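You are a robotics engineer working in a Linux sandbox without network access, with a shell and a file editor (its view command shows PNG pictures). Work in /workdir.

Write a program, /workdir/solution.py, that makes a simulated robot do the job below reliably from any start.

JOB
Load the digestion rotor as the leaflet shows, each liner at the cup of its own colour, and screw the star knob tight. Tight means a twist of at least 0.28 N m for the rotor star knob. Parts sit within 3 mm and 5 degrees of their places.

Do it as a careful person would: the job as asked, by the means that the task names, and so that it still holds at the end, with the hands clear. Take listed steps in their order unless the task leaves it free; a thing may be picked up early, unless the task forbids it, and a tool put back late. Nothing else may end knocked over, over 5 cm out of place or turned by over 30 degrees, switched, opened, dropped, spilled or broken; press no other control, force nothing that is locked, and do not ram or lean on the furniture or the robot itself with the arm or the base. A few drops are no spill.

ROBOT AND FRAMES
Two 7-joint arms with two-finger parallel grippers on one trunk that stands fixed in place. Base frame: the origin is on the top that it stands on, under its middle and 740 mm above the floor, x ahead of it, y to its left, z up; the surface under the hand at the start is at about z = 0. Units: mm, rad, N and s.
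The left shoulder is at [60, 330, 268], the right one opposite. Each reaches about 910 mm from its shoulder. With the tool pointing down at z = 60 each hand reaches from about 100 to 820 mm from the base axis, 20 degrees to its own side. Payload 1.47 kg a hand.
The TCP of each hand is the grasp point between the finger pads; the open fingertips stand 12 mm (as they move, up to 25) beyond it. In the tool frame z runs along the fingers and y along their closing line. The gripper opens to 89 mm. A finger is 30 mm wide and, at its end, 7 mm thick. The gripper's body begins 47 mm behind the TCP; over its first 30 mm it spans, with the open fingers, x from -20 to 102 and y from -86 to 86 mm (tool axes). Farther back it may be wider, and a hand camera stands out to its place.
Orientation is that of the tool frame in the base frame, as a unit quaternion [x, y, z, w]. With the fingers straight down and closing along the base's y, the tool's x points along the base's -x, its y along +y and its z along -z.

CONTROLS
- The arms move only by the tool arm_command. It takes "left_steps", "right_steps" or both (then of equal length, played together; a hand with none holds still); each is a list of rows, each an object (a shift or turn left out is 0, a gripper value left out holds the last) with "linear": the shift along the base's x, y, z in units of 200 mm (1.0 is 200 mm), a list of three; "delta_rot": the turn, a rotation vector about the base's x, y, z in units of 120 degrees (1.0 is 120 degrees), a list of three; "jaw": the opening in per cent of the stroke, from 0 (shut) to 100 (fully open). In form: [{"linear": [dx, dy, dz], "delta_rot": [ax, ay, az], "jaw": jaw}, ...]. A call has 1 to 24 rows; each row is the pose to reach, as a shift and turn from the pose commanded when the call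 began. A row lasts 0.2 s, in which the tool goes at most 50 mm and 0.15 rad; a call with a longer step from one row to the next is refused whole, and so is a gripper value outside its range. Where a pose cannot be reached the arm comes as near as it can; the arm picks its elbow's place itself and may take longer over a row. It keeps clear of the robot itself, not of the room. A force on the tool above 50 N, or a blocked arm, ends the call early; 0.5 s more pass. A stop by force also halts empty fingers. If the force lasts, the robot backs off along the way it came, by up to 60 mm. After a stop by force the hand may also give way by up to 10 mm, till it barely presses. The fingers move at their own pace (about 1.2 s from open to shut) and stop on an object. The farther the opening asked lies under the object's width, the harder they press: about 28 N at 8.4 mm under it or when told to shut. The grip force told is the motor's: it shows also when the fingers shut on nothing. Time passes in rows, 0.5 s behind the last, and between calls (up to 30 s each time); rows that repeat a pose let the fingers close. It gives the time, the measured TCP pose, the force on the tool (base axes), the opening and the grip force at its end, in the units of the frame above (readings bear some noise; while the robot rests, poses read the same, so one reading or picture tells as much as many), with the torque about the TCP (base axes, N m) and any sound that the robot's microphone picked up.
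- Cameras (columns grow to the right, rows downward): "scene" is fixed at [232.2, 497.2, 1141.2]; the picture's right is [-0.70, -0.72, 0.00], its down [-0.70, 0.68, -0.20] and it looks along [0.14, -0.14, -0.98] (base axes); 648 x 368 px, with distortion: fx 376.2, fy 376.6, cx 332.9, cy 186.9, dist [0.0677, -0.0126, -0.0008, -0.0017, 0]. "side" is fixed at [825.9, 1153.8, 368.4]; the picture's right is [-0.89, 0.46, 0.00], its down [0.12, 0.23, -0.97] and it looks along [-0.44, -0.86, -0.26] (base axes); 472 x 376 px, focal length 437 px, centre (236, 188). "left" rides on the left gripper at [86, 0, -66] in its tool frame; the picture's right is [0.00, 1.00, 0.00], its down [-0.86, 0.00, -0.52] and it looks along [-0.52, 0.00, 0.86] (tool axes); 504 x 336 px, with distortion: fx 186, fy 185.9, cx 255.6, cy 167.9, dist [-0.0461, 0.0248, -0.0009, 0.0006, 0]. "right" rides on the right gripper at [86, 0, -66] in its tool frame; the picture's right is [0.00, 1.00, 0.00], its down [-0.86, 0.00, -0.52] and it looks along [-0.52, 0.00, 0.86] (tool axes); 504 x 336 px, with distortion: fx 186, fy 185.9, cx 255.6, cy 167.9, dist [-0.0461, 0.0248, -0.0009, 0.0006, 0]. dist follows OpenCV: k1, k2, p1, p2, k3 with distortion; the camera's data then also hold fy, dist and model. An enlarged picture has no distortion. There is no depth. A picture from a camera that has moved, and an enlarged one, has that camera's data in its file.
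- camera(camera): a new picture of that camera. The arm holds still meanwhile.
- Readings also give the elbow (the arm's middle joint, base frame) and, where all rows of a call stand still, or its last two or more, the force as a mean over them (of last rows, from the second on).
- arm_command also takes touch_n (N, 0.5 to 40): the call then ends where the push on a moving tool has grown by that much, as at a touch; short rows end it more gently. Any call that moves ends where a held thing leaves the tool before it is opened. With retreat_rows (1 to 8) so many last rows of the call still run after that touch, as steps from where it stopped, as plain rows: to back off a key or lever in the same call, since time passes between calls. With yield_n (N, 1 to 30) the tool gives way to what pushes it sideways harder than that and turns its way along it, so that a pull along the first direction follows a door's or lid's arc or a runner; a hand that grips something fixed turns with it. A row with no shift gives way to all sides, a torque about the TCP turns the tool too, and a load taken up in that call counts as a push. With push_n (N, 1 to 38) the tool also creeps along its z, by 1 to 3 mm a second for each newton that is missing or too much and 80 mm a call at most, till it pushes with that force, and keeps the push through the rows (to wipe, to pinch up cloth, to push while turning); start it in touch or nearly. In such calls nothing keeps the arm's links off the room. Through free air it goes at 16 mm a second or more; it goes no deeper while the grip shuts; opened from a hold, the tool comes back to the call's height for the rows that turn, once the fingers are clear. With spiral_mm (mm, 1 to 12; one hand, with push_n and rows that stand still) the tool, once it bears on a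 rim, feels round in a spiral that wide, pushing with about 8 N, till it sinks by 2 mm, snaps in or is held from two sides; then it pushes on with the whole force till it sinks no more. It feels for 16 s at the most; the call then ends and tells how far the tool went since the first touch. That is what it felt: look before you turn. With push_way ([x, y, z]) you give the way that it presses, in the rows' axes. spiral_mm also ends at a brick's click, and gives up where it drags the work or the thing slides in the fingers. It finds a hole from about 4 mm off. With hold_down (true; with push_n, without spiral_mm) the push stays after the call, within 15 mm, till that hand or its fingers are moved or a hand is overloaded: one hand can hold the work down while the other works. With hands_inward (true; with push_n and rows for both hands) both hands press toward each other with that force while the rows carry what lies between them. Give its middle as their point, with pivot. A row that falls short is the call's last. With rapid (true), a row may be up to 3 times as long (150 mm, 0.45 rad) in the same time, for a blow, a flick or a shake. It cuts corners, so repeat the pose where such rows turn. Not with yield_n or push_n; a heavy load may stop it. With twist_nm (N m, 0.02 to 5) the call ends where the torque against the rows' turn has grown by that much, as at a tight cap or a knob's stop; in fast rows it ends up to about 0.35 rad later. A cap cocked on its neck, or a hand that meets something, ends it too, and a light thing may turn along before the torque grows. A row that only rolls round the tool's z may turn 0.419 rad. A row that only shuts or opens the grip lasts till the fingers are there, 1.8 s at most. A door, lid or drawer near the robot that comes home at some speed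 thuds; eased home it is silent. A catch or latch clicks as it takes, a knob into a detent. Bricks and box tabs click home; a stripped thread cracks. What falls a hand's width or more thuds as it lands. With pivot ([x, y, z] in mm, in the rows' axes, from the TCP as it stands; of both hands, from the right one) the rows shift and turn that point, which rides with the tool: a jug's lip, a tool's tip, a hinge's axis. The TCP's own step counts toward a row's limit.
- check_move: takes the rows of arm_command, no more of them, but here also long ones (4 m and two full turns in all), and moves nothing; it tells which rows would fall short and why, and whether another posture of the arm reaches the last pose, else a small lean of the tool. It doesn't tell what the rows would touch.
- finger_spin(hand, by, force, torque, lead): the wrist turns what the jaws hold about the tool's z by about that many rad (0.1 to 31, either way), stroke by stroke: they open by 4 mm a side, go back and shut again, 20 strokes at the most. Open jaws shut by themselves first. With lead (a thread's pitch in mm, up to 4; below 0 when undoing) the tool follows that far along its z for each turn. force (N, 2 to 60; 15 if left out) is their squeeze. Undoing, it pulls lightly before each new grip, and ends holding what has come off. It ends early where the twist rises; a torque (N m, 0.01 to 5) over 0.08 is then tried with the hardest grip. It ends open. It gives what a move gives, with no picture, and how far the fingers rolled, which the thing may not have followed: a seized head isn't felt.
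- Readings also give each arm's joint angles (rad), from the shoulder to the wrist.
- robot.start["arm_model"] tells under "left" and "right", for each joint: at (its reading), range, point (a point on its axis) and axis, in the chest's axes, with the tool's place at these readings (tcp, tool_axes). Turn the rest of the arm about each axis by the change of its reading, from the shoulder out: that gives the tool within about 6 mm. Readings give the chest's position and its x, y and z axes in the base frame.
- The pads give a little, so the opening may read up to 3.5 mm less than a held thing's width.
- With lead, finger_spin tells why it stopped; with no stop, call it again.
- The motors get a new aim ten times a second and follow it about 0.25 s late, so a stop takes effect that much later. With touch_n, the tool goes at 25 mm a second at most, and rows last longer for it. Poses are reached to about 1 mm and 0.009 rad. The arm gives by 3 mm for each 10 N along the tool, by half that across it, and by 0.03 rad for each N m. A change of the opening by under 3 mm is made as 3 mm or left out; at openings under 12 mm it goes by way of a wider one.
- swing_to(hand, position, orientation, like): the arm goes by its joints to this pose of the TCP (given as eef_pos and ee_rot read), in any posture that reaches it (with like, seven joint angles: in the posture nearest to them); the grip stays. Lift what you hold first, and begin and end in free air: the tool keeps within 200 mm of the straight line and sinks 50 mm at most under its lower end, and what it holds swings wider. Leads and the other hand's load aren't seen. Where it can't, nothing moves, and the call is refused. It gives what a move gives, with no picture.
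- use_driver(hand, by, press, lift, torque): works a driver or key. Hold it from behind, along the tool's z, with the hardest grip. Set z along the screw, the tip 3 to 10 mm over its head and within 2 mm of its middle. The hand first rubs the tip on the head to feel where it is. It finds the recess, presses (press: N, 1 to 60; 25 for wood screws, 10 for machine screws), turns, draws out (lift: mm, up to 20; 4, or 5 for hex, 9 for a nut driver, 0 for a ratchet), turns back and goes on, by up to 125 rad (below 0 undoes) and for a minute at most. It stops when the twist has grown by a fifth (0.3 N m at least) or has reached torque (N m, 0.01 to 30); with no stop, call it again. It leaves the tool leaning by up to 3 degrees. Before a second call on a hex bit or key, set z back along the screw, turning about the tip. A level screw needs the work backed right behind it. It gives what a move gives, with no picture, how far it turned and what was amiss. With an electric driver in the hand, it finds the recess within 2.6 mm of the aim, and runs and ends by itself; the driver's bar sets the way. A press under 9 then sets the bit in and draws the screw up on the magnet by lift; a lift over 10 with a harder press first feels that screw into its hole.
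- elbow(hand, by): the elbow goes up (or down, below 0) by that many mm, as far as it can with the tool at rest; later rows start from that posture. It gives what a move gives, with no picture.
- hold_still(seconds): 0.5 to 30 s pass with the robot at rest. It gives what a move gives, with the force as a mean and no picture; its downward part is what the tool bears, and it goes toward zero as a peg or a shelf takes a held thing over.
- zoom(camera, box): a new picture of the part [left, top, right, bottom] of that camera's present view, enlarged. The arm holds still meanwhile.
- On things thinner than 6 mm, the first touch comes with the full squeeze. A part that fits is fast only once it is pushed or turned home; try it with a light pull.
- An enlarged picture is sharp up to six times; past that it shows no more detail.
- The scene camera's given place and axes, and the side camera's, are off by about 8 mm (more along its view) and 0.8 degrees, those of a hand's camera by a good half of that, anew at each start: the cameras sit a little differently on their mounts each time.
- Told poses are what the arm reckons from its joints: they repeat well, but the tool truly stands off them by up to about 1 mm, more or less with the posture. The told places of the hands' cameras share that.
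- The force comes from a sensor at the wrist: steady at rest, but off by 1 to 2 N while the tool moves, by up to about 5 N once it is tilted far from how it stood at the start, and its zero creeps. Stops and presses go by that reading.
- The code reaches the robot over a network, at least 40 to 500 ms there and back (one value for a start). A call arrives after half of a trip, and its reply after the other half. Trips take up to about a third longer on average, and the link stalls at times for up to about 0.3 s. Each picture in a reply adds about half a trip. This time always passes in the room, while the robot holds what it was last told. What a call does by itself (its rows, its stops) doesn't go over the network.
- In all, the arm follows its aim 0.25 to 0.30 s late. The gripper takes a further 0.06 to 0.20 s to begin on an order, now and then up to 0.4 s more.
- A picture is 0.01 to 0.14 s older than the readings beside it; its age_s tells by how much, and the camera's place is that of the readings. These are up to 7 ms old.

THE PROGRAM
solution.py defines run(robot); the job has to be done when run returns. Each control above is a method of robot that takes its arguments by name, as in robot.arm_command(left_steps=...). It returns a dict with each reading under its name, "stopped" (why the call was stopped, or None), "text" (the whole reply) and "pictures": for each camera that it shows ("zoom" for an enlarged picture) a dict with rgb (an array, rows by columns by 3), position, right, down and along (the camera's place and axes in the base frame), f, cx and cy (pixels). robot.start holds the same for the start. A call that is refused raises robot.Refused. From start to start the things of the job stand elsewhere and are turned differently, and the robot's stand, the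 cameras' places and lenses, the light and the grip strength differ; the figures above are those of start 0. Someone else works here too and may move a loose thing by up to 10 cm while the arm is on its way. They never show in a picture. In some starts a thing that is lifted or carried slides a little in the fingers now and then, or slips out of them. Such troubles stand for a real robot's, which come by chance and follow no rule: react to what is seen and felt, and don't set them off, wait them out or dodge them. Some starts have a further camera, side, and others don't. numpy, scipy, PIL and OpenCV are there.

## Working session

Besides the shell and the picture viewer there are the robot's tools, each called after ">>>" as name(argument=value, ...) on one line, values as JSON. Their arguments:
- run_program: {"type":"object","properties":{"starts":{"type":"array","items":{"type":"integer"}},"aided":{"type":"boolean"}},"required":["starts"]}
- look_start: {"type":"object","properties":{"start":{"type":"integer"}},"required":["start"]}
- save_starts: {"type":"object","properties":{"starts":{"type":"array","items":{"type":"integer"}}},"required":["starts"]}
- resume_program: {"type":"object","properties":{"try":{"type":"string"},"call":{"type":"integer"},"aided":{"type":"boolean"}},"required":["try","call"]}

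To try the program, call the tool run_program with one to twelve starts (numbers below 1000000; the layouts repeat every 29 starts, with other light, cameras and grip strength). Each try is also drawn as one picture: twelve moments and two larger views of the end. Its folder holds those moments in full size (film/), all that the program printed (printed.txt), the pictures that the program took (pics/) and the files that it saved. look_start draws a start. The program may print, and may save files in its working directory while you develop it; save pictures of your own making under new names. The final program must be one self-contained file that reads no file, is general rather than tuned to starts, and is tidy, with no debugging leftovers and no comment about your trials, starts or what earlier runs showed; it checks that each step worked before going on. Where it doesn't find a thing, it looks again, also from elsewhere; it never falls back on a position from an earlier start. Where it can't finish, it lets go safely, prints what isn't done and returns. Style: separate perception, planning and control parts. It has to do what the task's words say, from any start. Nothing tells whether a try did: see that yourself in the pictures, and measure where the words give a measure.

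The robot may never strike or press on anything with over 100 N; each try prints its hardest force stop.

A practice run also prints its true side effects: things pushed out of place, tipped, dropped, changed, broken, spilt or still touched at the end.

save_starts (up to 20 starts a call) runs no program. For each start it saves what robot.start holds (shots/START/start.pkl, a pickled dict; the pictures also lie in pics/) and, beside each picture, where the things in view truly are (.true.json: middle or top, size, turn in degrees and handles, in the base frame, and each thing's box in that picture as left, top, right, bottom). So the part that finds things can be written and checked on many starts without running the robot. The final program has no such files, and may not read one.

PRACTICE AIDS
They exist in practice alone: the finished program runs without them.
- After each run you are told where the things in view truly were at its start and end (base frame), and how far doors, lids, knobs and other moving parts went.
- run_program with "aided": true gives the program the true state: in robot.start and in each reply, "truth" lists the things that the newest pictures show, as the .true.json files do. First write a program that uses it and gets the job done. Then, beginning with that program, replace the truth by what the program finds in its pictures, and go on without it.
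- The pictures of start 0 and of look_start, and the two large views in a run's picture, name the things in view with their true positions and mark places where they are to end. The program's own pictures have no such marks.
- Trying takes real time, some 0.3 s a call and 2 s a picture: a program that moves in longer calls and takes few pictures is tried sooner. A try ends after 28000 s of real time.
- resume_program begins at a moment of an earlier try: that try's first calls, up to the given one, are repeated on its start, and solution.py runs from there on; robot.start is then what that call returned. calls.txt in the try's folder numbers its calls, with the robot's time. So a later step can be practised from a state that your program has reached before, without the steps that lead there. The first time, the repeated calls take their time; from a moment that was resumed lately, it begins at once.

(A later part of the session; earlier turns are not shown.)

View /workdir/view/a.png

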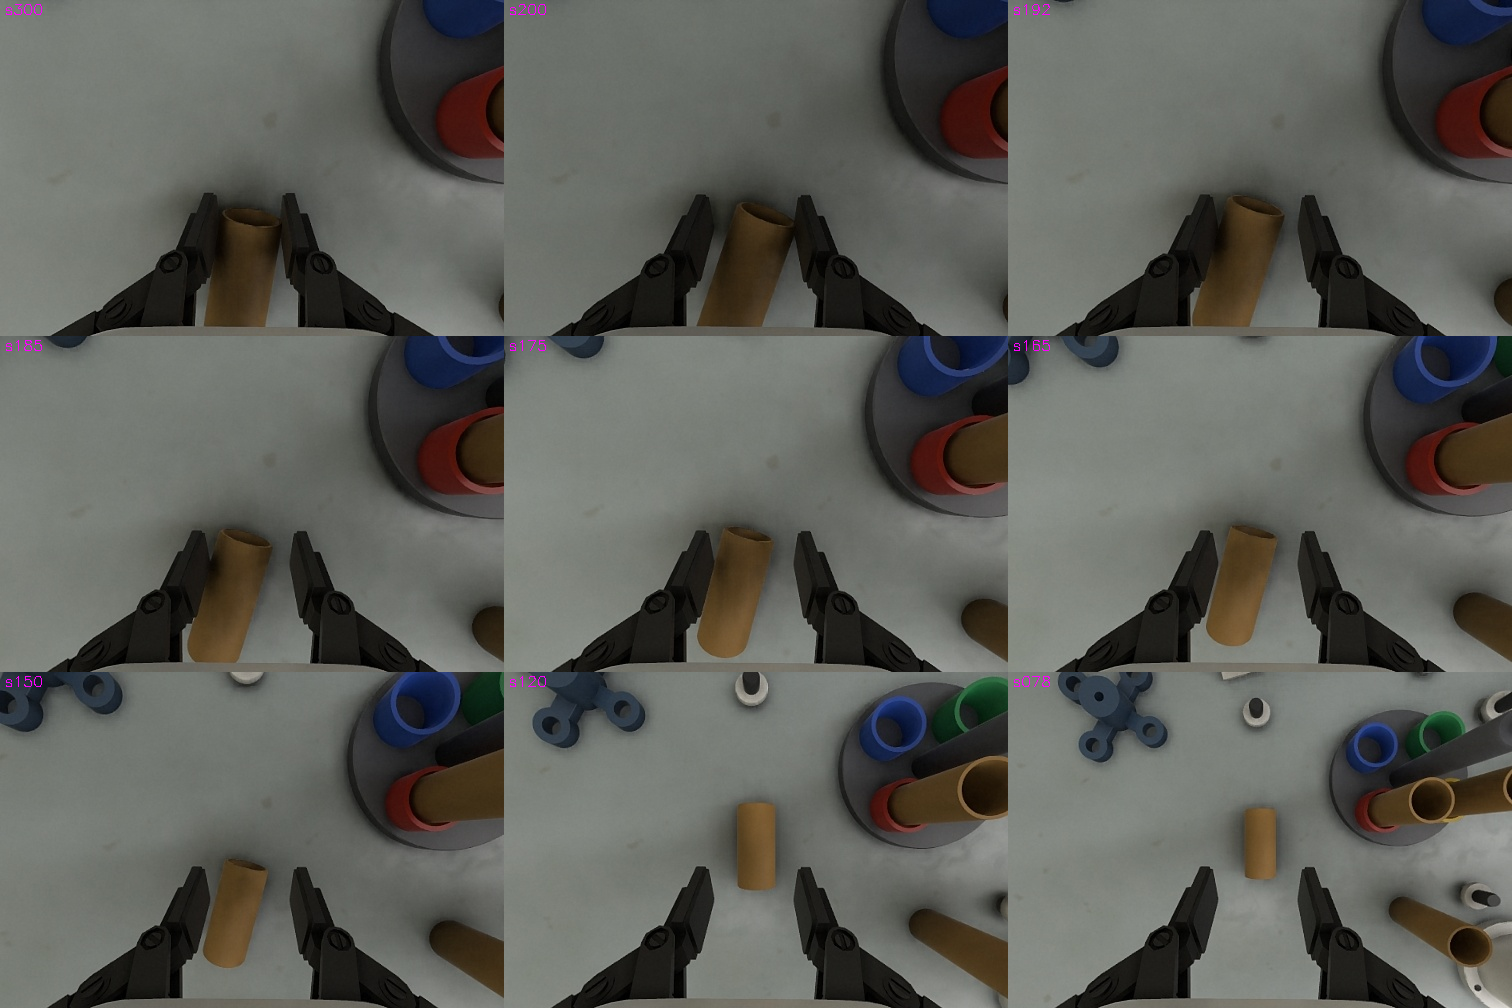

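```bash
cd /workdir && cat src/a_head.py src/g_control.py
```

```text
"""Load the digestion rotor: sleeves, liners, lids, clamping cross, then the star knob.

The file has five parts: the things and their sizes, perception, planning, control, and the job.
Lengths are in mm, angles in rad, forces in N; places are in the robot's base frame.
"""
import itertools
from collections import Counter
from contextlib import contextmanager, suppress
from copy import copy
from dataclasses import dataclass, replace
from functools import lru_cache

import cv2
import numpy as np
from scipy.optimize import linear_sum_assignment, minimize
from scipy.spatial.transform import Rotation

# ======================================================================================
# The things and their sizes
# ======================================================================================

UP = np.array([0.0, 0.0, 1.0])
HUES = {"red": 2.0, "yellow": 46.0, "green": 140.0, "blue": 220.0}

PLATE_RADIUS, PLATE_TOP = 90.3, 12.0
CUP_CIRCLE, CUP_OUTER, CUP_INNER, CUP_TOP = 56.15, 26.6, 22.2, 35.9
POST_RADIUS, POST_TOP = 14.0, 121.5
SPINDLE_RADIUS, SPINDLE_TIP, SPINDLE_TOP = 5.0, 4.1, 167.2
THREAD_LENGTH, THREAD_PITCH = 8.8, 1.5
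LEAFLET_WIDTH, LEAFLET_LENGTH, LEAFLET_LEAN = 420.0, 300.0, np.radians(30)
WALL_BEHIND_LEAFLET = 200.0


def turn(angle):
    """The rotation matrix of a turn about the vertical."""
    c, s = np.cos(angle), np.sin(angle)
    return np.array([[c, -s, 0.0], [s, c, 0.0], [0.0, 0.0, 1.0]])


def spin(vector):
    """The rotation matrix of a rotation vector."""
    return Rotation.from_rotvec(vector).as_matrix()


def unit(vector):
    return vector / np.linalg.norm(vector, axis=-1, keepdims=True)


def turn_between(a, b):
    """The smallest rotation that takes one unit vector to another."""
    axis = np.cross(a, b)
    if np.linalg.norm(axis) < 1e-9:
        axis = np.cross(a, np.roll(a, 1) + 0.1) * 1e-9
    return spin(unit(axis) * np.arctan2(np.linalg.norm(axis), np.dot(a, b)))


def heading(vector):
    return np.arctan2(vector[..., 1], vector[..., 0])


def toward(angle):
    """Level unit vectors with these headings."""
    return np.stack([np.cos(angle), np.sin(angle), np.zeros_like(angle)], axis=-1)


def wrap(angle, period=2 * np.pi):
    return (angle + period / 2) % period - period / 2


def level_distance(a, b):
    return np.linalg.norm((np.asarray(a) - b)[..., :2], axis=-1)


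@dataclass(frozen=True, eq=False)
class Pose:
    """A place and an orientation. A thing's own origin is the middle of its underside."""
    p: np.ndarray
    R: np.ndarray

    @staticmethod
    def standing(x, y, z=0.0, yaw=0.0):
        return Pose(np.array([x, y, z], float), turn(yaw))

    def __matmul__(self, other):
        return Pose(self.p + self.R @ other.p, self.R @ other.R)

    def inverse(self):
        return Pose(-self.R.T @ self.p, self.R.T)

    def place(self, points):
        return np.asarray(points) @ self.R.T + self.p

    def shifted(self, shift):
        return Pose(self.p + shift, self.R)

    def raised(self, height):
        return self.shifted(height * UP)

    def is_near(self, other, distance, angle):
        return np.linalg.norm(self.p - other.p) < distance and np.trace(self.R.T @ other.R) > 1 + 2 * np.cos(angle)

    @property
    def yaw(self):
        return heading(self.R[:, 0])

    @property
    def tilt(self):
        return np.arccos(np.clip(self.R[2, 2], -1, 1))


@dataclass(frozen=True, eq=False)
class Kind:
    """What all things of one kind share."""
    name: str
    solids: tuple        # upright cylinders: x, y, radius, bottom, top
    period: float = 0.0  # the turn after which it looks the same; 0 for a round thing

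    @property
    def height(self):
        return max(solid[4] for solid in self.solids)

    @property
    def long(self):
        """Whether it is a tube, which topples more easily than it rights itself."""
        return self.height > 2 * self.radius

    @property
    def radius(self):
        return max(np.hypot(solid[0], solid[1]) + solid[2] for solid in self.solids)


def fourfold(distance, radius, bottom, top):
    return tuple((x, y, radius, bottom, top) for x, y, _ in distance * toward(np.arange(4) * np.pi / 2))


SLEEVE = Kind("sleeve", ((0, 0, 20.0, 0, 84.0),))
LINER = Kind("liner", ((0, 0, 16.0, 0, 104.0),))
LID = Kind("lid", ((0, 0, 12.5, 0, 8.0), (0, 0, 18.0, 8.0, 13.0), (0, 0, 9.0, 13.0, 28.0)))
CROSS = Kind("cross", ((0, 0, 24.0, 0, 30.0),) + fourfold(CUP_CIRCLE, 19.0, 0, 10.0) + fourfold(31.0, 11.0, 0, 10.0),
             period=np.pi / 2)
KNOB = Kind("knob", ((0, 0, 10.0, 0, 7.0), (0, 0, 22.0, 7.0, 21.0)), period=2 * np.pi / 5)
ROTOR = Kind("rotor", ((0, 0, PLATE_RADIUS, 0, PLATE_TOP), (0, 0, POST_RADIUS, 0, POST_TOP),
                       (0, 0, SPINDLE_RADIUS, 0, SPINDLE_TOP)) + fourfold(CUP_CIRCLE, CUP_OUTER, 0, CUP_TOP),
             period=np.pi / 2)
KIT = {SLEEVE: 4, LINER: 4, LID: 4, CROSS: 1, KNOB: 1}


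@dataclass(eq=False)
class Thing:
    kind: Kind
    pose: Pose
    colour: str = None
    score: float = 0.0

    @property
    def top(self):
        return self.pose.place(self.kind.height * UP)

    @property
    def middle(self):
        return self.pose.place(self.kind.height / 2 * UP)

    @property
    def lowest(self):
        """The height of its lowest point."""
        return min(self.pose.place([x, y, z])[2] - radius * np.sin(self.pose.tilt)
                   for x, y, radius, *ends in self.kind.solids for z in ends)

    @property
    def upright(self):
        return self.pose.tilt < 0.06

    @property
    def stands(self):
        """Whether it stands upright on the table."""
        return self.upright and abs(self.pose.p[2]) < 3.0

    @property
    def toppled(self):
        return self.pose.tilt > 0.6

    @property
    def ball(self):
        """The middle and radius of a ball round the thing."""
        bottom = min(solid[3] for solid in self.kind.solids)
        half = (self.kind.height - bottom) / 2
        return self.pose.place((bottom + half) * UP), np.hypot(half, self.kind.radius)

    def shifted(self, shift):
        return replace(self, pose=self.pose.shifted(shift))

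    def turned(self, rotation):
        """The thing turned about its middle."""
        middle = self.middle
        return replace(self, pose=Pose(middle + rotation @ (self.pose.p - middle), rotation @ self.pose.R))

    def facing(self, direction):
        """A sleeve is the same at both ends: this takes the end toward a direction as its top."""
        return self.turned(spin(np.pi * self.pose.R[:, 1])) if self.kind is SLEEVE and self.pose.R[:, 2] @ direction < 0 else self


def arc(radius, z, count, centre=(0.0, 0.0), middle=0.0, span=2 * np.pi):
    """Points and tangents along a level arc."""
    angles = middle + ((np.arange(count) + 0.5) / count - 0.5) * span
    return radius * toward(angles) + [centre[0], centre[1], z], toward(angles + np.pi / 2)


def thing_skin(thing, scale=1.0):
    """Points on a thing's solids, or on a larger copy of it."""
    points = np.vstack([arc(radius, z, 12, (x, y))[0] for x, y, radius, bottom, top in thing.kind.solids
                        for z in np.linspace(bottom, top, int((top - bottom) / 25) + 2)])
    return thing.middle + scale * (thing.pose.place(points) - thing.middle)


def distance_to(thing, points):
    """The distance of points from a thing; below 0 inside it."""
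    local = (points - thing.pose.p) @ thing.pose.R
    distance = np.full(points.shape[:-1], np.inf)
    for x, y, radius, bottom, top in thing.kind.solids:
        aside = np.hypot(local[..., 0] - x, local[..., 1] - y) - radius
        above = np.maximum(bottom - local[..., 2], local[..., 2] - top)
        outside = np.hypot(np.maximum(aside, 0), np.maximum(above, 0))
        distance = np.minimum(distance, outside + np.minimum(np.maximum(aside, above), 0))
    return distance


def carried(frame, things):
    """Things with poses in some frame, now in the frame that this one is given in."""
    return [replace(thing, pose=frame @ thing.pose) for thing in things]



# ======================================================================================
# Control
# ======================================================================================

class Trouble(Exception):
    """A step went otherwise than planned; after a new look it may be tried again."""


def straight(start, goal, step=40.0):
    """Tool poses a row apart along a straight line."""
    shift, rotation = goal.p - start.p, Rotation.from_matrix(goal.R @ start.R.T).as_rotvec()
    count = int(np.ceil(max(np.linalg.norm(shift) / step, np.linalg.norm(rotation) / 0.12, 1)))
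    return [Pose(start.p + shift * i / count, spin(rotation * i / count) @ start.R) for i in range(1, count + 1)]


class Hand:
    """One arm with its gripper and camera."""
    ROWS_IN_A_CALL = 22

    def __init__(self, robot, side):
        self.robot, self.side, self.reading = robot, side, robot.start
        chest = Pose(np.array(self.reading["chest position"]), np.array(self.reading["chest axes"]).T)
        self.arm = Linkage(self.reading["arm_model"][side], chest)
        self.mount = np.zeros(6)
        self.lens = Picture(self.reading["pictures"][side], self.mount)
        self.camera_in_tool = self.tool.inverse() @ self.lens.told
        self.calibrated = False
        self.held = None   # the part in the fingers, with its pose in the tool frame
        self.width = 0.0   # of what the fingers last closed on

    # ---- Readings

    def read(self, name):
        return np.asarray(self.reading[f"{self.side}_{name}"], float)

    @property
    def tool(self):
        return Pose(self.read("eef_pos"), Rotation.from_quat(self.read("ee_rot")).as_matrix())

    @property
    def gap(self):
        return float(self.read("finger_gap"))

    @property
    def load(self):
        """The held part, in the base frame."""
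        return replace(self.held, pose=self.tool @ self.held.pose)

    def shape(self, spare=Linkage.KEEP_OUT):
        return self.arm.shape(self.tool, self.read("elbow"), spare)

    def skin(self):
        """Points on the hand and on what it holds, which may slide down a little, in the tool frame."""
        skin = hand_skin(round(self.gap))
        return skin if self.held is None else np.vstack([skin, thing_skin(self.held), thing_skin(self.held) + [0, 0, 15]])

    @property
    def grips(self):
        """Whether the fingers press on something as wide as what they were to close on."""
        return -5.0 < self.gap - self.width < 3.0 and self.read("finger_force") > 5

    # ---- Pictures

    def picture(self):
        return Picture(self.robot.camera(camera=self.side)["pictures"][self.side], self.mount)

    def close_up(self, points):
        """An enlarged picture that holds these points."""
        view = copy(self.lens)
        view.told = self.tool @ self.camera_in_tool
        pixels = np.clip(view.project(points), 0, view.size)
        size = view.size * np.clip(((np.ptp(pixels, axis=0) + 8) / view.size).max(), 1 / 6, 1)
        corner = np.clip((pixels.min(0) + pixels.max(0) - size) / 2, 0, view.size - size)
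        box = [int(round(edge)) for edge in (*corner, *(corner + size))]
        return Picture(self.robot.zoom(camera=self.side, box=box)["pictures"]["zoom"], self.mount)

    # ---- Moves

    def rows(self, tools):
        now = self.tool
        return [{"linear": ((tool.p - now.p) / 200).tolist(),
                 "delta_rot": (Rotation.from_matrix(tool.R @ now.R.T).as_rotvec() / np.radians(120)).tolist()}
                for tool in tools]

    def call(self, method, **arguments):
        """One order to the robot; returns why it was stopped, or None."""
        try:
            self.reading = getattr(self.robot, method)(**arguments)
        except self.robot.Refused as refusal:
            raise Trouble(f"the robot refused a move: {refusal}")
        return self.reading["stopped"]

    def play(self, tools, **options):
        """Goes through tool poses, a row each; returns why it was stopped, or None."""
        calls = -(-len(tools) // self.ROWS_IN_A_CALL)
        for indices in np.array_split(np.arange(len(tools)), calls):
            stopped = self.call("arm_command", **{f"{self.side}_steps": self.rows([tools[i] for i in indices])}, **options)
            if stopped:
                return stopped
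            if not self.tool.is_near(tools[indices[-1]], 9.0, 0.1):
                log("short", self.reading["text"][:400])
                raise Trouble("the hand fell short of its goal")
        return None

    def check_way(self, goal):
        """Makes sure that the arm can go straight to a pose."""
        reply = self.robot.check_move(**{f"{self.side}_steps": self.rows(straight(self.tool, goal, 25.0))})
        if "fall short" in reply["text"]:
            log("check", reply["text"][:400])
            raise Trouble("the arm can't reach the pose")

    def follow(self, legs):
        """Goes along legs of tool poses, coming to rest at each corner."""
        tools = [tool for leg in legs for tool in leg + leg[-1:]]
        if not tools:
            return
        stopped = self.play(tools + tools[-1:])
        if stopped:
            raise Trouble(f"a move was stopped: {stopped}")
        if not self.tool.is_near(tools[-1], 4.0, 0.055):
            raise Trouble("the hand fell short of its goal")

    def move(self, goal, step=40.0):
        self.follow([straight(self.tool, goal, step)])

    def travel(self, goal, room):
        """Goes to a pose by a way that keeps clear of the room, and puts the elbow up."""
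        roll = -self.arm.sense * self.read("joint angles")[6]
        legs = plan_way(self.arm, room, self.tool, goal, self.skin(), roll)
        if legs is None:
            raise Trouble("there is no free way")
        self.follow(legs)
        tool = self.tool
        if np.linalg.norm(self.arm.posture(tool.p, tool.R)[0][1] - self.read("elbow")) > 70:
            self.call("elbow", hand=self.side, by=200)

    def feel_down(self, goal, edges=(), touch=4.0):
        """Goes straight down to a pose, slowly past the given tool heights; returns whether it touched."""
        heights, z = [], self.tool.p[2]
        while z > goal.p[2]:
            room_below = min([z - edge - 3.0 for edge in edges if z > edge - 2.5], default=20.0)
            z = max(z - np.clip(room_below, 1.2, 20.0), goal.p[2])
            heights.append(z)
        return bool(heights) and self.play([goal.raised(z - goal.p[2]) for z in heights], touch_n=touch) is not None

    def twist(self, angle, step=0.25, pitch=0.0, **options):
        """Turns the hand about the vertical, following a thread's pitch; returns why it was stopped, or None."""
        count = int(np.ceil(abs(angle) / step))
        rows = [{"linear": [0.0, 0.0, turned * pitch / (2 * np.pi) / 200], "delta_rot": [0.0, 0.0, turned / np.radians(120)]}
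                for turned in np.linspace(0, angle, count + 1)[1:].tolist()]
        return self.call("arm_command", **{f"{self.side}_steps": rows}, **options) if rows else None

    def set_gap(self, gap):
        self.call("arm_command", **{f"{self.side}_steps": [{"jaw": float(np.clip(100 * gap / FULL_GAP, 0, 100))}]})

    def close_on(self, width):
        self.width = width
        self.set_gap(width - 10)
        log("gripped", self.gap, self.read("finger_force"), self.read("contact_force"))
        if not self.grips:
            raise Trouble("the fingers did not close on the part")

    def release(self):
        self.set_gap(self.width + RELEASE_SPARE)
        self.held = None


class Wrench:
    """A hand round the knob, which turns it clockwise in strokes between two limits (in knob steps from `tool`)."""

    def __init__(self, hand, tool, back, on):
        self.hand = hand
        self.tool = Pose(tool.p, turn(back * KNOB_STEP) @ tool.R)   # where the first stroke begins
        self.stroke = (back - on) * KNOB_STEP
        self.used = 0.0    # of the present stroke
        self.sunk = 0.0    # mm of thread since the start
        self.zero = None   # the torque read with open fingers

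    @property
    def twist(self):
        return self.hand.read("moment")[2] - self.zero

    def take_hold(self, needed):
        """Grips the knob with that much of the stroke still to come, going back for it if need be."""
        hand = self.hand
        if self.zero is not None and self.stroke - self.used >= needed:
            return
        hand.set_gap(GRIPS[KNOB].width + PICK_SPARE)
        back = KNOB_STEP * np.floor(self.used / KNOB_STEP + 0.1)
        if hand.twist(back, step=0.4):
            raise Trouble("the hand was stopped on its way back")
        self.used -= back
        hand.move(Pose(self.tool.p - self.sunk * UP, turn(hand.tool.yaw) @ DOWN))
        self.zero = hand.read("moment")[2]
        hand.close_on(GRIPS[KNOB].width)

    def turn_on(self, angle, **options):
        start = self.hand.tool.yaw
        stopped = self.hand.twist(-angle, pitch=THREAD_PITCH, **options)
        turned = (start - self.hand.tool.yaw + 0.3) % (2 * np.pi) - 0.3
        self.used += turned
        self.sunk += turned * THREAD_PITCH / (2 * np.pi)
        if angle > 0.02: log("  turned", angle, turned, self.sunk, self.hand.tool.p - self.tool.p + self.sunk * UP, self.hand.gap, self.hand.read("contact_force"), self.hand.read("moment"), self.twist)
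        return stopped

    def run(self, slowly):
        """Turns the knob on while it goes lightly; returns whether it met resistance."""
        self.take_hold(0.3)
        step = 0.11 if slowly else 0.25
        return self.turn_on(min(self.stroke - self.used, 22 * step), step=step, twist_nm=0.1) is not None

    def tighten(self, wanted):
        """Turns on in small steps until the twist is what is wanted; returns the greatest twist.

        A single reading chatters while the pads are loaded, so the twist is the mean of the last few.
        """
        self.take_hold(0.9)
        readings, best = [], 0.0
        while best < wanted and len(readings) < (55 if best > 0.15 else 30):
            self.turn_on(0.016)
            readings.append(self.twist)
            best = max(best, sum(readings[-7:]) / 7)
        log("  tight", best, len(readings), np.array(readings[-14:]))
        return best
```

```bash
cd /workdir && cat src/c_outline.py
```

```text
# ---- Outlines, and their fit to a picture ---------------------------------------------

def flanks(radius, bottom, top, count, eye):
    """Points and tangents along the two silhouette lines of an upright cylinder."""
    aside = np.arccos(min(radius / max(np.hypot(eye[0], eye[1]), 1e-6), 1.0))
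    feet = radius * toward(heading(eye) + np.array([aside, -aside]))
    points = (feet[:, None] + np.linspace(bottom, top, count)[:, None] * UP).reshape(-1, 3)
    return points, np.tile(UP, (len(points), 1))


def lobes(radius, depth, z, count):
    """Points and tangents round a five-lobed outline."""
    angles = np.arange(count) * 2 * np.pi / count
    radii = (radius + depth * np.cos(5 * angles))[:, None]
    tangents = radii * toward(angles + np.pi / 2) - 5 * depth * np.sin(5 * angles)[:, None] * toward(angles)
    return radii * toward(angles) + z * UP, tangents / np.linalg.norm(tangents, axis=1, keepdims=True)


RIMS = {SLEEVE: ((20.0, 84, 50), (17.5, 84, 50), (20.0, 0, 36), (17.5, 0, 36)),   # radius, height, points
        LINER: ((16.0, 104, 46), (13.6, 104, 46), (16.0, 100.4, 24), (16.0, 85.4, 30), (15.6, 0, 36)),
        LID: ((17.6, 13, 50), (18.0, 8.5, 40), (9.0, 13, 32), (7.5, 28, 26), (11.3, 0, 36), (12.6, 8, 20))}
FLANKS = {SLEEVE: ((20.0, 4, 80),), LINER: ((16.0, 6, 99),), LID: ((9.0, 14, 25), (12.6, 2.5, 7), (18.0, 9, 12))}   # radius, bottom, top


def edges_of(kind, eye):
    """The edges of a thing in its own frame, hidden ones included, for a camera at `eye`."""
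    quarters = np.arange(4) * np.pi / 2
    endwise = abs(unit(eye - kind.height / 2 * UP)[2])
    if kind in RIMS:
        spacing = (1.5 if kind is LID else 3.0) * (1 + 1.3 * endwise ** 2)
        return ([arc(radius, z, int(count * (0.35 + 0.65 * endwise))) for radius, z, count in RIMS[kind]]
                + [flanks(radius, bottom, top, int((top - bottom) / spacing) + 2, eye) for radius, bottom, top in FLANKS[kind]])
    if kind is CROSS:
        rings = [(angle, CUP_CIRCLE * toward(angle)) for angle in quarters]
        return ([arc(24.0, 30, 48), arc(5.4, 30, 24)] + [arc(9.7, 10, 16, centre) for _, centre in rings]
                + [arc(19.0, 10, 20, centre, angle, 4.6) for angle, centre in rings])
    if kind is KNOB:
        top = [lobes(20.2, 1.7, 21.3, 80), lobes(4.9, 0.4, 21.3, 25)]
        return top if unit(eye)[2] > 0.5 else top + [lobes(20.2, 1.7, 7, 80), arc(10.0, 0, 30), flanks(20.2, 8, 20, 8, eye)]
    cups = [(centre, heading(eye - centre)) for centre in CUP_CIRCLE * toward(quarters)]
    return ([arc(PLATE_RADIUS, PLATE_TOP, 60), arc(PLATE_RADIUS, 0, 20, middle=heading(eye), span=2.0),
             arc(SPINDLE_TIP, SPINDLE_TOP, 24)]
            + [arc(CUP_OUTER, PLATE_TOP, 16, centre, facing, 2.6) for centre, facing in cups]
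            + [arc(CUP_OUTER, CUP_TOP, 24, centre, facing + np.pi, 3.5) for centre, facing in cups]
            + [arc(CUP_INNER, CUP_TOP, 24, centre, facing, 3.5) for centre, facing in cups])


def hidden(points, eye, things, shrink=0.8):
    """Which points lie behind one of the things, seen from `eye`."""
    blocked = np.zeros(len(points), bool)
    for thing in things:
        back = thing.pose.inverse()
        start = back.place(points)
        ray = back.place(eye) - start
        rise = np.where(np.abs(ray[:, 2]) < 1e-6, 1e-6, ray[:, 2])
        for x, y, radius, bottom, top in thing.kind.solids:
            ends = (np.array([[bottom + shrink], [top - shrink]]) - start[:, 2]) / rise
            first, last = np.maximum(ends.min(0), 0), np.minimum(ends.max(0), 1)
            offset = start[:, :2] - [x, y]
            nearest = np.clip(-(offset * ray[:, :2]).sum(1) / ((ray[:, :2] ** 2).sum(1) + 1e-9), first, last)
            blocked |= (first < last) & (np.linalg.norm(offset + nearest[:, None] * ray[:, :2], axis=1) < radius - shrink)
    return blocked


def outline(picture, thing, others):
    """The edge points and tangents of a thing that the camera can see, in the thing's frame."""
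    eye = picture.pose.p
    points, tangents = map(np.vstack, zip(*edges_of(thing.kind, thing.pose.inverse().place(eye))))
    visible = ~hidden(thing.pose.place(points), eye, [thing, *others])
    return points[visible], tangents[visible]


def edge_normals(picture, pose, points, tangents):
    pixels = picture.project(pose.place(points))
    along = picture.project(pose.place(points + 0.2 * tangents)) - pixels
    along /= np.linalg.norm(along, axis=1, keepdims=True) + 1e-9
    return pixels, np.column_stack([-along[:, 1], along[:, 0]])


def outline_scores(picture, thing, others, shifts, step):
    """How well the picture's edges follow the thing's outline, up to 1, for each shift of the thing."""
    points, tangents = outline(picture, thing, others)
    if len(points) < 20:
        return np.zeros(len(shifts))
    _, normals = edge_normals(picture, thing.pose, points, tangents)
    doubled = np.column_stack([normals[:, 0] ** 2 - normals[:, 1] ** 2, 2 * normals[:, 0] * normals[:, 1]])
    field_ = picture.edge_directions(0.5 * step * picture.scale(thing.pose.place(points.mean(0))))
    found = sample(field_, picture.project(thing.pose.place(points)[None] + shifts[:, None]))
    return (found * doubled).sum(2).mean(1)


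def slide_to_fit(picture, thing, others, reach, step, turns=(np.eye(3),), axes=np.eye(3)[:2]):
    """The best place of a thing among shifts along two axes and turns about its middle."""
    steps = np.arange(-round(reach / step), round(reach / step) + 1) * step
    shifts = np.array(list(itertools.product(steps, steps))) @ axes
    best = replace(thing, score=-1.0)
    for turned in map(thing.turned, turns):
        scores = outline_scores(picture, turned, others, shifts, step)
        if scores.max() > best.score:
            best = replace(turned.shifted(shifts[scores.argmax()]), score=float(scores.max()))
    return best


def settle(picture, thing, others, reach, any_yaw=False):
    """The place of a thing with known height and tilt to about half a mm, from a guess within `reach`."""
    yaws = np.arange(0, thing.kind.period, 0.08) if any_yaw else np.linspace(-0.1, 0.1, 5)
    for step in (3.0, 1.5, 0.5)[int(reach < 10):]:
        turns = [turn(yaw) for yaw in (yaws if thing.kind.period or thing.toppled else [0])]
        thing = slide_to_fit(picture, thing, others, reach, step, turns)
        reach, yaws = step, np.linspace(-0.06, 0.06, 7)
    return thing


def settle_at_any_depth(picture, thing, others, reach, depth):
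    """Like settle, for a camera whose distance from the thing is in doubt by `depth`."""
    ray = unit(thing.pose.p - picture.pose.p)
    return max((settle(picture, thing.shifted(shift * ray), others, reach)
                for shift in np.arange(-depth, depth + 1, 3.0)), key=lambda thing: thing.score)


def nearest_edges(picture, thing, others, width):
    """Outline points, each with the strongest edge within `width` mm of it, its normal, and pixels per mm."""
    points, tangents = outline(picture, thing, others)
    pixels, normals = edge_normals(picture, thing.pose, points, tangents)
    scale = picture.scale(thing.middle)
    half = max(round(width * scale), 2) + 1
    across = np.arange(-half, half + 0.1, 0.5)
    profiles = sample(picture.smooth(0.8), pixels[:, None] + across[None, :, None] * normals[:, None])
    slopes = np.linalg.norm(profiles[:, 2:] - profiles[:, :-2], axis=2)
    peak, rows = slopes[:, 1:-1].argmax(1) + 1, np.arange(len(points))
    before, at, after = slopes[rows, peak - 1], slopes[rows, peak], slopes[rows, peak + 1]
    offsets = across[peak + 1] + 0.25 * (before - after) / np.minimum(before - 2 * at + after, -1e-9)
    good = picture.inside(pixels, half + 1) & (at >= before) & (at >= after) & (at > 0.025)
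    return points[good], (pixels + offsets[:, None] * normals)[good], normals[good], scale


def robust_solve(residuals, x, slack, softness, rounds):
    """Gauss-Newton steps on residuals in mm with outliers played down; x is drawn to 0 by its slack."""
    for _ in range(rounds):
        r = residuals(x)
        if len(r) < 12:
            break
        jacobian = np.column_stack([(residuals(x + delta) - r) / 1e-4 for delta in 1e-4 * np.eye(len(x))])
        weights = 3.0 / (1 + (r / softness) ** 2)
        weighted = jacobian.T * weights
        x = x - np.linalg.solve(weighted @ jacobian + np.diag(slack ** -2), weighted @ r + x / slack ** 2)
    return x


ON_TABLE = np.array([1e-4, 1e-4, 0.3, 20.0, 20.0, 1e-3])   # how far a pose may turn and shift, in its own axes
STANDING = np.array([1e-4, 1e-4, 0.3, 20.0, 20.0, 0.5])
LEANING = np.array([0.02, 0.02, 0.3, 20.0, 20.0, 1.0])
ON_SPINDLE = np.array([1e-4, 1e-4, 0.3, 0.3, 0.3, 20.0])
HELD = np.array([0.03, 0.03, 0.3, 20.0, 20.0, 20.0])
FREE = np.array([0.3, 0.3, 0.3, 20.0, 20.0, 20.0])
MOUNT_SLACK = np.array([0.01, 0.01, 0.01, 5.0, 5.0, 10.0])
POSTURE_SLACK = 0.3


def nudged(pose, x):
    return pose @ Pose(x[3:6], spin(x[:3]))


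def fit_pose(picture, thing, others, slack):
    """The pose of a thing to a fraction of a pixel, from a guess within a mm."""
    x = np.zeros(6)
    slack = slack if thing.kind.period else slack * [1, 1, 1e-3, 1, 1, 1]
    for width in (1.2, 0.8, 0.5, 0.4):
        points, edges, normals, scale = nearest_edges(picture, replace(thing, pose=nudged(thing.pose, x)), others, width)

        def residuals(x):
            return ((picture.project(nudged(thing.pose, x).place(points)) - edges) * normals).sum(1) / scale

        x = robust_solve(residuals, x, slack, max(width / 3, 0.4 / scale), 2)
    thing = replace(thing, pose=nudged(thing.pose, x))
    return replace(thing, score=float(outline_scores(picture, thing, others, np.zeros((1, 3)), 0.5)[0]))


def fit_mount(sightings, first, riders):
    """Corrects a camera's mount from pictures of one standing thing, each with the thing as it appears in it.

    `riders` are the things on it, in its frame. Returns the thing where it truly stands, and the median misfit of its edges in mm.
    """
    pictures = [picture for picture, _ in sightings]
    mount = pictures[0].mount
    matches = [nearest_edges(picture, thing, carried(thing.pose, riders), 0.8) for picture, thing in sightings]
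    slack = np.concatenate([ON_TABLE, MOUNT_SLACK, np.full(3 * len(pictures), POSTURE_SLACK)])
    x = np.zeros(len(slack))

    def poses(x):
        mount[:] = x[6:12]
        return [nudged(first.pose, x).shifted(shift) for shift in x[12:].reshape(-1, 3)]

    def residuals(x):
        return np.concatenate([((picture.project(pose.place(points)) - edges) * normals).sum(1) / scale
                               for picture, pose, (points, edges, normals, scale) in zip(pictures, poses(x), matches)])

    for softness in (20.0, 2.0, 0.5):
        x = robust_solve(residuals, x, slack, softness, 2)
    for width in (0.8, 0.5):
        matches = [nearest_edges(picture, replace(first, pose=pose), carried(pose, riders), width)
                   for picture, pose in zip(pictures, poses(x))]
        x = robust_solve(residuals, x, slack, width / 3, 2)
    misfit = float(np.median(np.abs(residuals(x))))
    return replace(first, pose=nudged(first.pose, x)), misfit


def find_loaded_rotor(picture, rotor, riders, colours):
    """The rotor with these things on it, which may have been shifted and turned since it was last seen."""
    found = settle(picture, rotor, carried(rotor.pose, riders), 15.0)
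    if found.score > 0.45:
        return found
    found = max(found, settle(picture, rotor, carried(rotor.pose, riders), 120.0, any_yaw=True), key=lambda thing: thing.score)
    votes = np.zeros(4)
    for cup, centre in enumerate(CUP_CIRCLE * toward(np.arange(4) * np.pi / 2)):
        points = found.pose.place(arc((CUP_OUTER + CUP_INNER) / 2, CUP_TOP, 36, centre)[0])
        points = points[~hidden(points, picture.pose.p, carried(found.pose, riders))]
        hue, saturation = hue_and_saturation(sample(picture.rgb, picture.project(np.vstack([points, found.top]))))
        for colour in hue_gaps(hue[saturation > 0.4]).argmin(1):
            votes[(cup - colours.index(list(HUES)[colour])) % 4] += 1
    return replace(found, pose=found.pose @ Pose.standing(0, 0, yaw=votes.argmax() * np.pi / 2))


def find_held(picture, part, tool, others):
    """A held part, which may have slid and turned between the pads since it was last seen."""
    best = fit_pose(picture, slide_to_fit(picture, part, others, 2.0, 0.5, axes=tool.R.T[[0, 2]]), others, HELD)
    if best.score < 0.8:
        twists = (-0.1, -0.05, 0.0, 0.05, 0.1) if part.kind is CROSS else (0.0,)
        turns = [spin(tilt * tool.R[:, 1]) @ turn(twist) for tilt in np.linspace(-0.32, 0.32, 9) for twist in twists]
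        other = slide_to_fit(picture, part.shifted(-10 * UP), others, 18.0, 1.5, turns, tool.R.T[[0, 2]])
        turns = [spin(tilt * tool.R[:, 1]) for tilt in np.linspace(-0.06, 0.06, 7)]
        other = fit_pose(picture, slide_to_fit(picture, other, others, 2.5, 0.5, turns, tool.R.T[[0, 2]]), others, HELD)
        best = max(best, other, key=lambda thing: thing.score)
    return best


def shown_share(picture, thing, others):
    """The share of a thing's outline that is in the picture and behind none of the others."""
    points = outline(picture, thing, others)[0]
    return picture.inside(picture.project(thing.pose.place(points))).sum() / max(len(outline(picture, thing, [])[0]), 1)


# ---- Finding the loose parts ----------------------------------------------------------

DARK_MIDDLES = {  # each part shows a dark disc in a lighter ring: height, disc radius, ring radii, least contrast
    SLEEVE: (84, 15, 17.5, 21, 0.15), LINER: (104, 11, 13.5, 16.5, 0.1), LID: (19, 7, 12.5, 17, 0.2),
    KNOB: (18, 16, 26, 32, 0.25), CROSS: (8, 36, 78, 92, 0.1)}


def band_colour(picture, liner, others):
    """The colour of a liner's band, or None where the picture doesn't show it."""
    eye = picture.pose.p
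    near = heading(liner.pose.inverse().place(eye))
    points = liner.pose.place(np.vstack([arc(16.0, z, 7, middle=near, span=1.2)[0] for z in (90, 93, 96)]))
    points = points[~hidden(points, eye, [liner, *others])]
    rgb = picture.colour(points) if len(points) > 10 else None
    if rgb is None:
        return None
    hue, saturation = hue_and_saturation(rgb)
    gaps = hue_gaps(hue)
    return list(HUES)[gaps.argmin()] if saturation > 0.38 and gaps.min() < 25 else None


SURFACES = {  # rings (radius, height) on a part, by their colour
    SLEEVE: {"brown": ((20, 8), (20, 30), (20, 54), (20, 76), (18.7, 0), (18.7, 84))},
    LINER: {"white": ((16, 8), (16, 30), (16, 54), (16, 78), (8, 0)), "band": ((16, 90), (16, 96))},
    LID: {"white": ((15, 8), (15, 13), (18, 10.5), (12.5, 3), (7, 0)), "black": ((9, 19), (9, 24), (4, 28))},
    KNOB: {"black": ((14, 7), (14, 21), (6, 0), (21.5, 14))},
    CROSS: {"blue": ((15, 30), (15, 0), (24, 20))}}


def surface_match(picture, thing):
    """The share of a part's surface that has the right colour, for the colour that does worst."""
    table = np.median(picture.rgb[::8, ::8].mean(2))
    shares = []
    for name, rings in SURFACES[thing.kind].items():
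        points = thing.pose.place(np.vstack([arc(radius, z, 16)[0] for radius, z in rings]))
        facing = distance_to(thing, points + 2.4 * unit(points - picture.pose.p)) < -1.1
        pixels = picture.project(points[facing & ~hidden(points, picture.pose.p, [thing])])
        if picture.inside(pixels).sum() > 3:
            rgb = sample(picture.rgb, pixels[picture.inside(pixels)])
            (hue, saturation), light = hue_and_saturation(rgb), rgb.mean(1) / table
            right = {"brown": (12 < hue) & (hue < 44) & (saturation > 0.35), "white": (saturation < 0.25) & (light > 0.85),
                     "band": (hue_gaps(hue) < [14, 9, 25, 20]).any(1) & (saturation > 0.38), "black": light < 0.65,
                     "blue": (170 < hue) & (hue < 250) & (saturation > 0.15) & (light < 0.9)}
            shares.append(right[name].mean())
    return min(shares, default=0.0)


def coloured_like(picture, thing):
    """Whether a thing's surfaces have the colours of its kind."""
    def shade(radius, z):
        rgb = picture.colour(thing.pose.place(arc(radius, z, 24)[0]))
        return (np.nan,) * 3 if rgb is None else (*hue_and_saturation(rgb), rgb.mean() + 5)

    if thing.toppled:
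        return surface_match(picture, thing) > 0.5
    if thing.kind is SLEEVE:
        return any(12 < hue < 48 and saturation > 0.3 for hue, saturation, _ in (shade(18.7, 84), shade(15.0, 84)))
    if thing.kind is LINER:
        _, saturation, light = shade(14.8, 104)
        return saturation < 0.33 and light > 1.1 * shade(10.5, 104)[2] and light > 0.85 * shade(24, 104)[2]
    if thing.kind is LID:
        _, saturation, light = shade(15.0, 13)
        return saturation < 0.33 and light > 1.5 * shade(4.0, 28)[2] and light > 0.8 * shade(26, 0)[2]
    if thing.kind is KNOB:
        _, saturation, light = shade(12.0, 21)
        return saturation < 0.35 and 1.35 * light < shade(33, 10)[2]
    hue, saturation, light = shade(15.0, 30)
    return 170 < hue < 250 and saturation > 0.1 and 1.15 * light < shade(85, 0)[2]


def find_parts(picture, kinds, centre, reach, others, could_stand):
    """Parts of these kinds that stand on the table round `centre`, best first."""
    step, found = 2.5, []
    light = picture.smooth(0.6 * picture.scale(np.array([centre[0], centre[1], 50.0]))).mean(2)
    for kind in kinds:
        height, disc, inner, outer, least = DARK_MIDDLES[kind]
        grid = table_grid(centre, reach + outer, step, height)
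        pixels = picture.project(grid)
        contrast = cv2.filter2D(sample(light, np.clip(pixels, 0, picture.size - 1)), -1,
                                ring_kernel(step, (0, disc, -1.0), (inner, outer, 1.0)))
        peaks = (contrast == cv2.dilate(contrast, np.ones((9, 9)))) & (contrast > least) & picture.inside(pixels, 4)
        spots, strengths = grid[peaks], contrast[peaks]
        plausible = could_stand(spots * [1, 1, 0]) & ~hidden(spots, picture.pose.p, others)
        plausible &= level_distance(spots, centre) <= reach
        for spot in spots[plausible][np.argsort(-strengths[plausible])][:25]:
            part = Thing(kind, Pose.standing(spot[0], spot[1]))
            part = settle(picture, part, others, {CROSS: 21.0, KNOB: 7.5}.get(kind, 4.5), any_yaw=True)
            if part.score > 0.2 and coloured_like(picture, part):
                found.append(part)
    found.sort(key=lambda part: -part.score)
    eye, distinct = picture.pose.p, []
    for part in found:
        if not hidden(part.pose.place([part.kind.height * 0.9 * UP]), eye, distinct, -3.0)[0]:
            distinct.append(replace(part, colour=band_colour(picture, part, others) if part.kind is LINER else None))
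    return distinct


# ---- Finding parts that have fallen ---------------------------------------------------

RESTS = {  # how a part may lie on the table: tilt in degrees, height of its middle
    SLEEVE: ((90, 20), (90, 50)), LINER: ((90, 16), (90, 48)), LID: ((0, 26), (53, 17), (124, 14), (180, 14)),
    KNOB: ((0, 22), (90, 20), (180, 11)), CROSS: ((0, 22), (15, 30))}
PERCHES = tuple(itertools.product(range(0, 181, 30), (40, 90, 140, 185)))   # and on the rotor
TILE = 80.0


def tilted_turns(kind, tilt, step):
    """Orientations with this tilt, between which no point of a part moves by more than a few steps."""
    angle = 2.5 * step / np.hypot(kind.height / 2, kind.radius)
    azimuths = np.linspace(0, 2 * np.pi, int(2 * np.pi * np.sin(tilt) / angle) + 1, endpoint=False)
    twists = np.arange(0, kind.period, angle) if kind is CROSS else [0.0]
    return [turn(azimuth) @ spin([0.0, tilt, 0.0]) @ turn(twist) for azimuth in azimuths for twist in twists]


def find_fallen(picture, kind, centre, reach, rests, could_lie):
    """Rough poses of a part that lies round `centre` in one of these ways, best first."""
    step = 4.0 if kind.long or kind is CROSS else 2.7
    shifts = table_grid((0, 0), TILE / 2 - step / 2, step, 0.0).reshape(-1, 3)
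    tiles = table_grid(centre, TILE * (reach // TILE), TILE, 0.0).reshape(-1, 3)
    found = []
    for tile, (tilt, height) in itertools.product(tiles[level_distance(tiles, centre) <= reach], rests):
        middle = tile + height * UP
        free = shifts[picture.inside(picture.project(middle + shifts), 6) & could_lie(middle + shifts)]
        if len(free) == 0 or kind is SLEEVE and tilt > 90 or kind is CROSS and tilt > 60:
            continue
        for R in tilted_turns(kind, np.radians(tilt), step):
            part = Thing(kind, Pose(middle - R @ (kind.height / 2 * UP), R))
            scores = outline_scores(picture, part, [], free, step)
            found.append(replace(part.shifted(free[scores.argmax()]), score=float(scores.max())))
    found.sort(key=lambda part: -part.score)
    found = [replace(part, score=part.score * surface_match(picture, part)) for part in found[:600]]
    hints = []
    for part in sorted(found, key=lambda part: -part.score):
        alike = [hint for hint in hints if np.linalg.norm(hint.middle - part.middle) < 25]
        if part.score > 0.17 and len(alike) < 2 and all(hint.pose.R[:, 2] @ part.pose.R[:, 2] < 0.85 for hint in alike):
            hints.append(part)
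    return hints


def credit(part, others):
    """A part's score, less what it loses by reaching into the table or into other things."""
    skin = thing_skin(part)
    depth = max([4.0 - part.lowest] + [-distance_to(other, skin).min() for other in others])
    return part.score - 0.03 * max(depth - 7.0, 0.0)


def rested(part, eye):
    """The part where it would look much the same from `eye`, but rest on the table."""
    off_square = wrap(part.pose.tilt, np.pi / 2)
    if abs(off_square) < 0.3:
        part = part.turned(spin(-off_square * toward(heading(part.pose.R[:, 2]) + np.pi / 2))).facing(UP)
    ray = part.middle - eye
    return part.shifted(-part.lowest * ray / ray[2])


def settle_fallen(picture, part, others, reach):
    """The pose of a part that may lie any way, on the table or on other things, from a rough guess."""
    eye, across = picture.pose.p, picture.pose.R.T[:2]
    for step in (4.0, 3.0, 2.0, 1.5, 1.0, 0.7):
        angle = step / np.hypot(part.kind.height / 2, part.kind.radius) * 1.5
        twists = (-angle, 0, angle) if part.kind.period else (0,)
        turns = [spin(part.pose.R @ vector) for vector in itertools.product((-angle, 0, angle), (-angle, 0, angle), twists)]
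        part = max((slide_to_fit(picture, part.shifted(depth * unit(part.middle - eye)), others, reach, step, turns, across)
                    for depth in (-5 * step, 0, 5 * step)), key=lambda found: credit(found, others))
        reach = step
    free = fit_pose(picture, part, others, FREE)
    lying = settle(picture, rested(free, eye), others, 4.5)
    part = lying if credit(lying, others) > credit(free, others) - 0.07 else free
    return replace(part.facing(UP), score=credit(part, others))
```

```bash
cd /workdir && grep -l "" runs/0*/printed.txt | while read f; do n=$(grep -c -E "no longer|nothing|met something|gone" $f); if [ $n -gt 0 ]; then echo "== $f"; grep -E "no longer|nothing|met something|gone" $f | head -5 | cut -c1-160; fi; done; cat dev_log.py dev_drop.py lg.sh
```

```text
== runs/006_start0/printed.txt
Refused: it found no way there; nothing moved
== runs/012_start5/printed.txt
loading of the sleeve at the green cup: the part is no longer where it was
loading of the sleeve at the red cup: the part is no longer where it was
loading of the sleeve at the red cup: the part is no longer where it was
loading of the sleeve at the red cup: the part is no longer where it was
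== runs/015_start27/printed.txt
liner at the red cup: the robot refused a move: row 1 steps farther than a row can; nothing moved
liner at the red cup: the robot refused a move: row 1 steps farther than a row can; nothing moved
liner at the red cup: the robot refused a move: row 1 steps farther than a row can; nothing moved
== runs/021_start18/printed.txt
sleeve at the blue cup: the fingers met something on the way down
lid at the blue cup: the part is no longer where it was
np.set_printoptions(precision=2, suppress=True, linewidth=200)
_N = [0]
_LOG = []
def _fmt(a):
    if isinstance(a, (float, np.floating)): return "%.2f" % a
    if isinstance(a, (list, tuple)): return "[" + " ".join(map(_fmt, a)) + "]"
    return str(a)
def log(*args):
    with open("log.txt", "a") as f: f.write(" ".join(map(_fmt, args)) + "\n")
def debug_picture(pic, ts, others, name):
    im = cv2.resize(np.ascontiguousarray(pic.rgb[..., ::-1]), None, fx=1.5, fy=1.5)
    for t in ts:
        P, _ = outline(pic, t, others)
        for u in (pic.project(t.pose.place(P)) + .5) * 1.5 - .5:
            cv2.circle(im, (int(u[0] * 8), int(u[1] * 8)), 5, (255, 0, 255), -1, cv2.LINE_AA, 3)
    _N[0] += 1
    cv2.imwrite("d%03d_%s.jpg" % (_N[0], name), im)
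    log("   pic", _N[0])
_run = run
def run(robot):
    import pickle, time, builtins
    count = [0]
    class Spy:
        Refused = robot.Refused
        start = robot.start
        def __getattr__(self, name):
            def call(**k):
                count[0] += 1
                r = getattr(robot, name)(**k)
                if r.get("stopped") or name in ("finger_spin", "elbow"): log("    [call %d %s] %s" % (count[0], name, r.get("stopped")), r["text"][:300].replace("\n", " | ") if name == "finger_spin" else "")
                return r
            return call
    global log, print
    _log = log
    def log(*a): _log("%3d" % count[0], *a)
    def print(*a): builtins.print(*a); log("PRINT", *a)
    t0 = time.time(); c0 = time.process_time()
    try: _run(Spy())
    finally: builtins.print("real %.0f s, cpu %.0f s, calls %d" % (time.time() - t0, time.process_time() - c0, count[0]))
# development only: lets parts go in mid-air, to practise the recovery
_D = {"left": None, "rng": None, "count": 0}
_P, _MOST = 0.3, 5
_pick, _play = Loader.pick, Hand.play
def pick(self, plan):
    if _D["rng"] is None: _D["rng"] = np.random.default_rng(int(abs(self.bench.robot.start["left_eef_pos"][0] * 100 + self.bench.rotor.pose.p[0].round())))
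    _D["left"] = _D["rng"].uniform(40, 620) if _D["rng"].random() < _P and _D["count"] < _MOST else None
    _pick(self, plan)
def play(self, tools, **options):
    if self.held is None or _D["left"] is None or options: return _play(self, tools, **options)
    gone = np.cumsum(np.linalg.norm(np.diff([self.tool.p] + [t.p for t in tools], axis=0), axis=1))
    if gone[-1] < _D["left"]:
        _D["left"] -= gone[-1]
        return _play(self, tools)
    k = int(np.searchsorted(gone, _D["left"])); _D["left"] = None; _D["count"] += 1
    if k > 6: _play(self, tools[:k - 4]); tools, k = tools[k - 4:], 4
    rows = self.rows(tools[:k + 3])
    for row in rows[max(k - 1, 0):]: row["jaw"] = min(100.0, 100 * (self.width + 14) / FULL_GAP)
    self.call("arm_command", **{self.side + "_steps": rows})
    print("INDUCED DROP of", self.held.kind.name, self.load.pose.p.round())
    self.set_gap(self.width - 10)
    return "the held thing left the tool"
Loader.pick, Hand.play = pick, play
#!/bin/bash
# the unusual lines of a try's log
grep -v -E "pic [0-9]|turned|measure |  off|coloured|sight rotor|elbow|asked|fallen\?|gripped|parts \[|seated| put |down (True|False)|choice .* True|tight|wrench|found .* 0.00 0\.[0-5]" $1/log.txt | awk '!($2=="found" && $1<70)' | awk '!($2=="held" && $3>0.6)' | grep -v -E "pick [a-z]+ [A-Za-z]+ \[.* -?0\.  \] moved" | cut -c1-${2:-160}
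```

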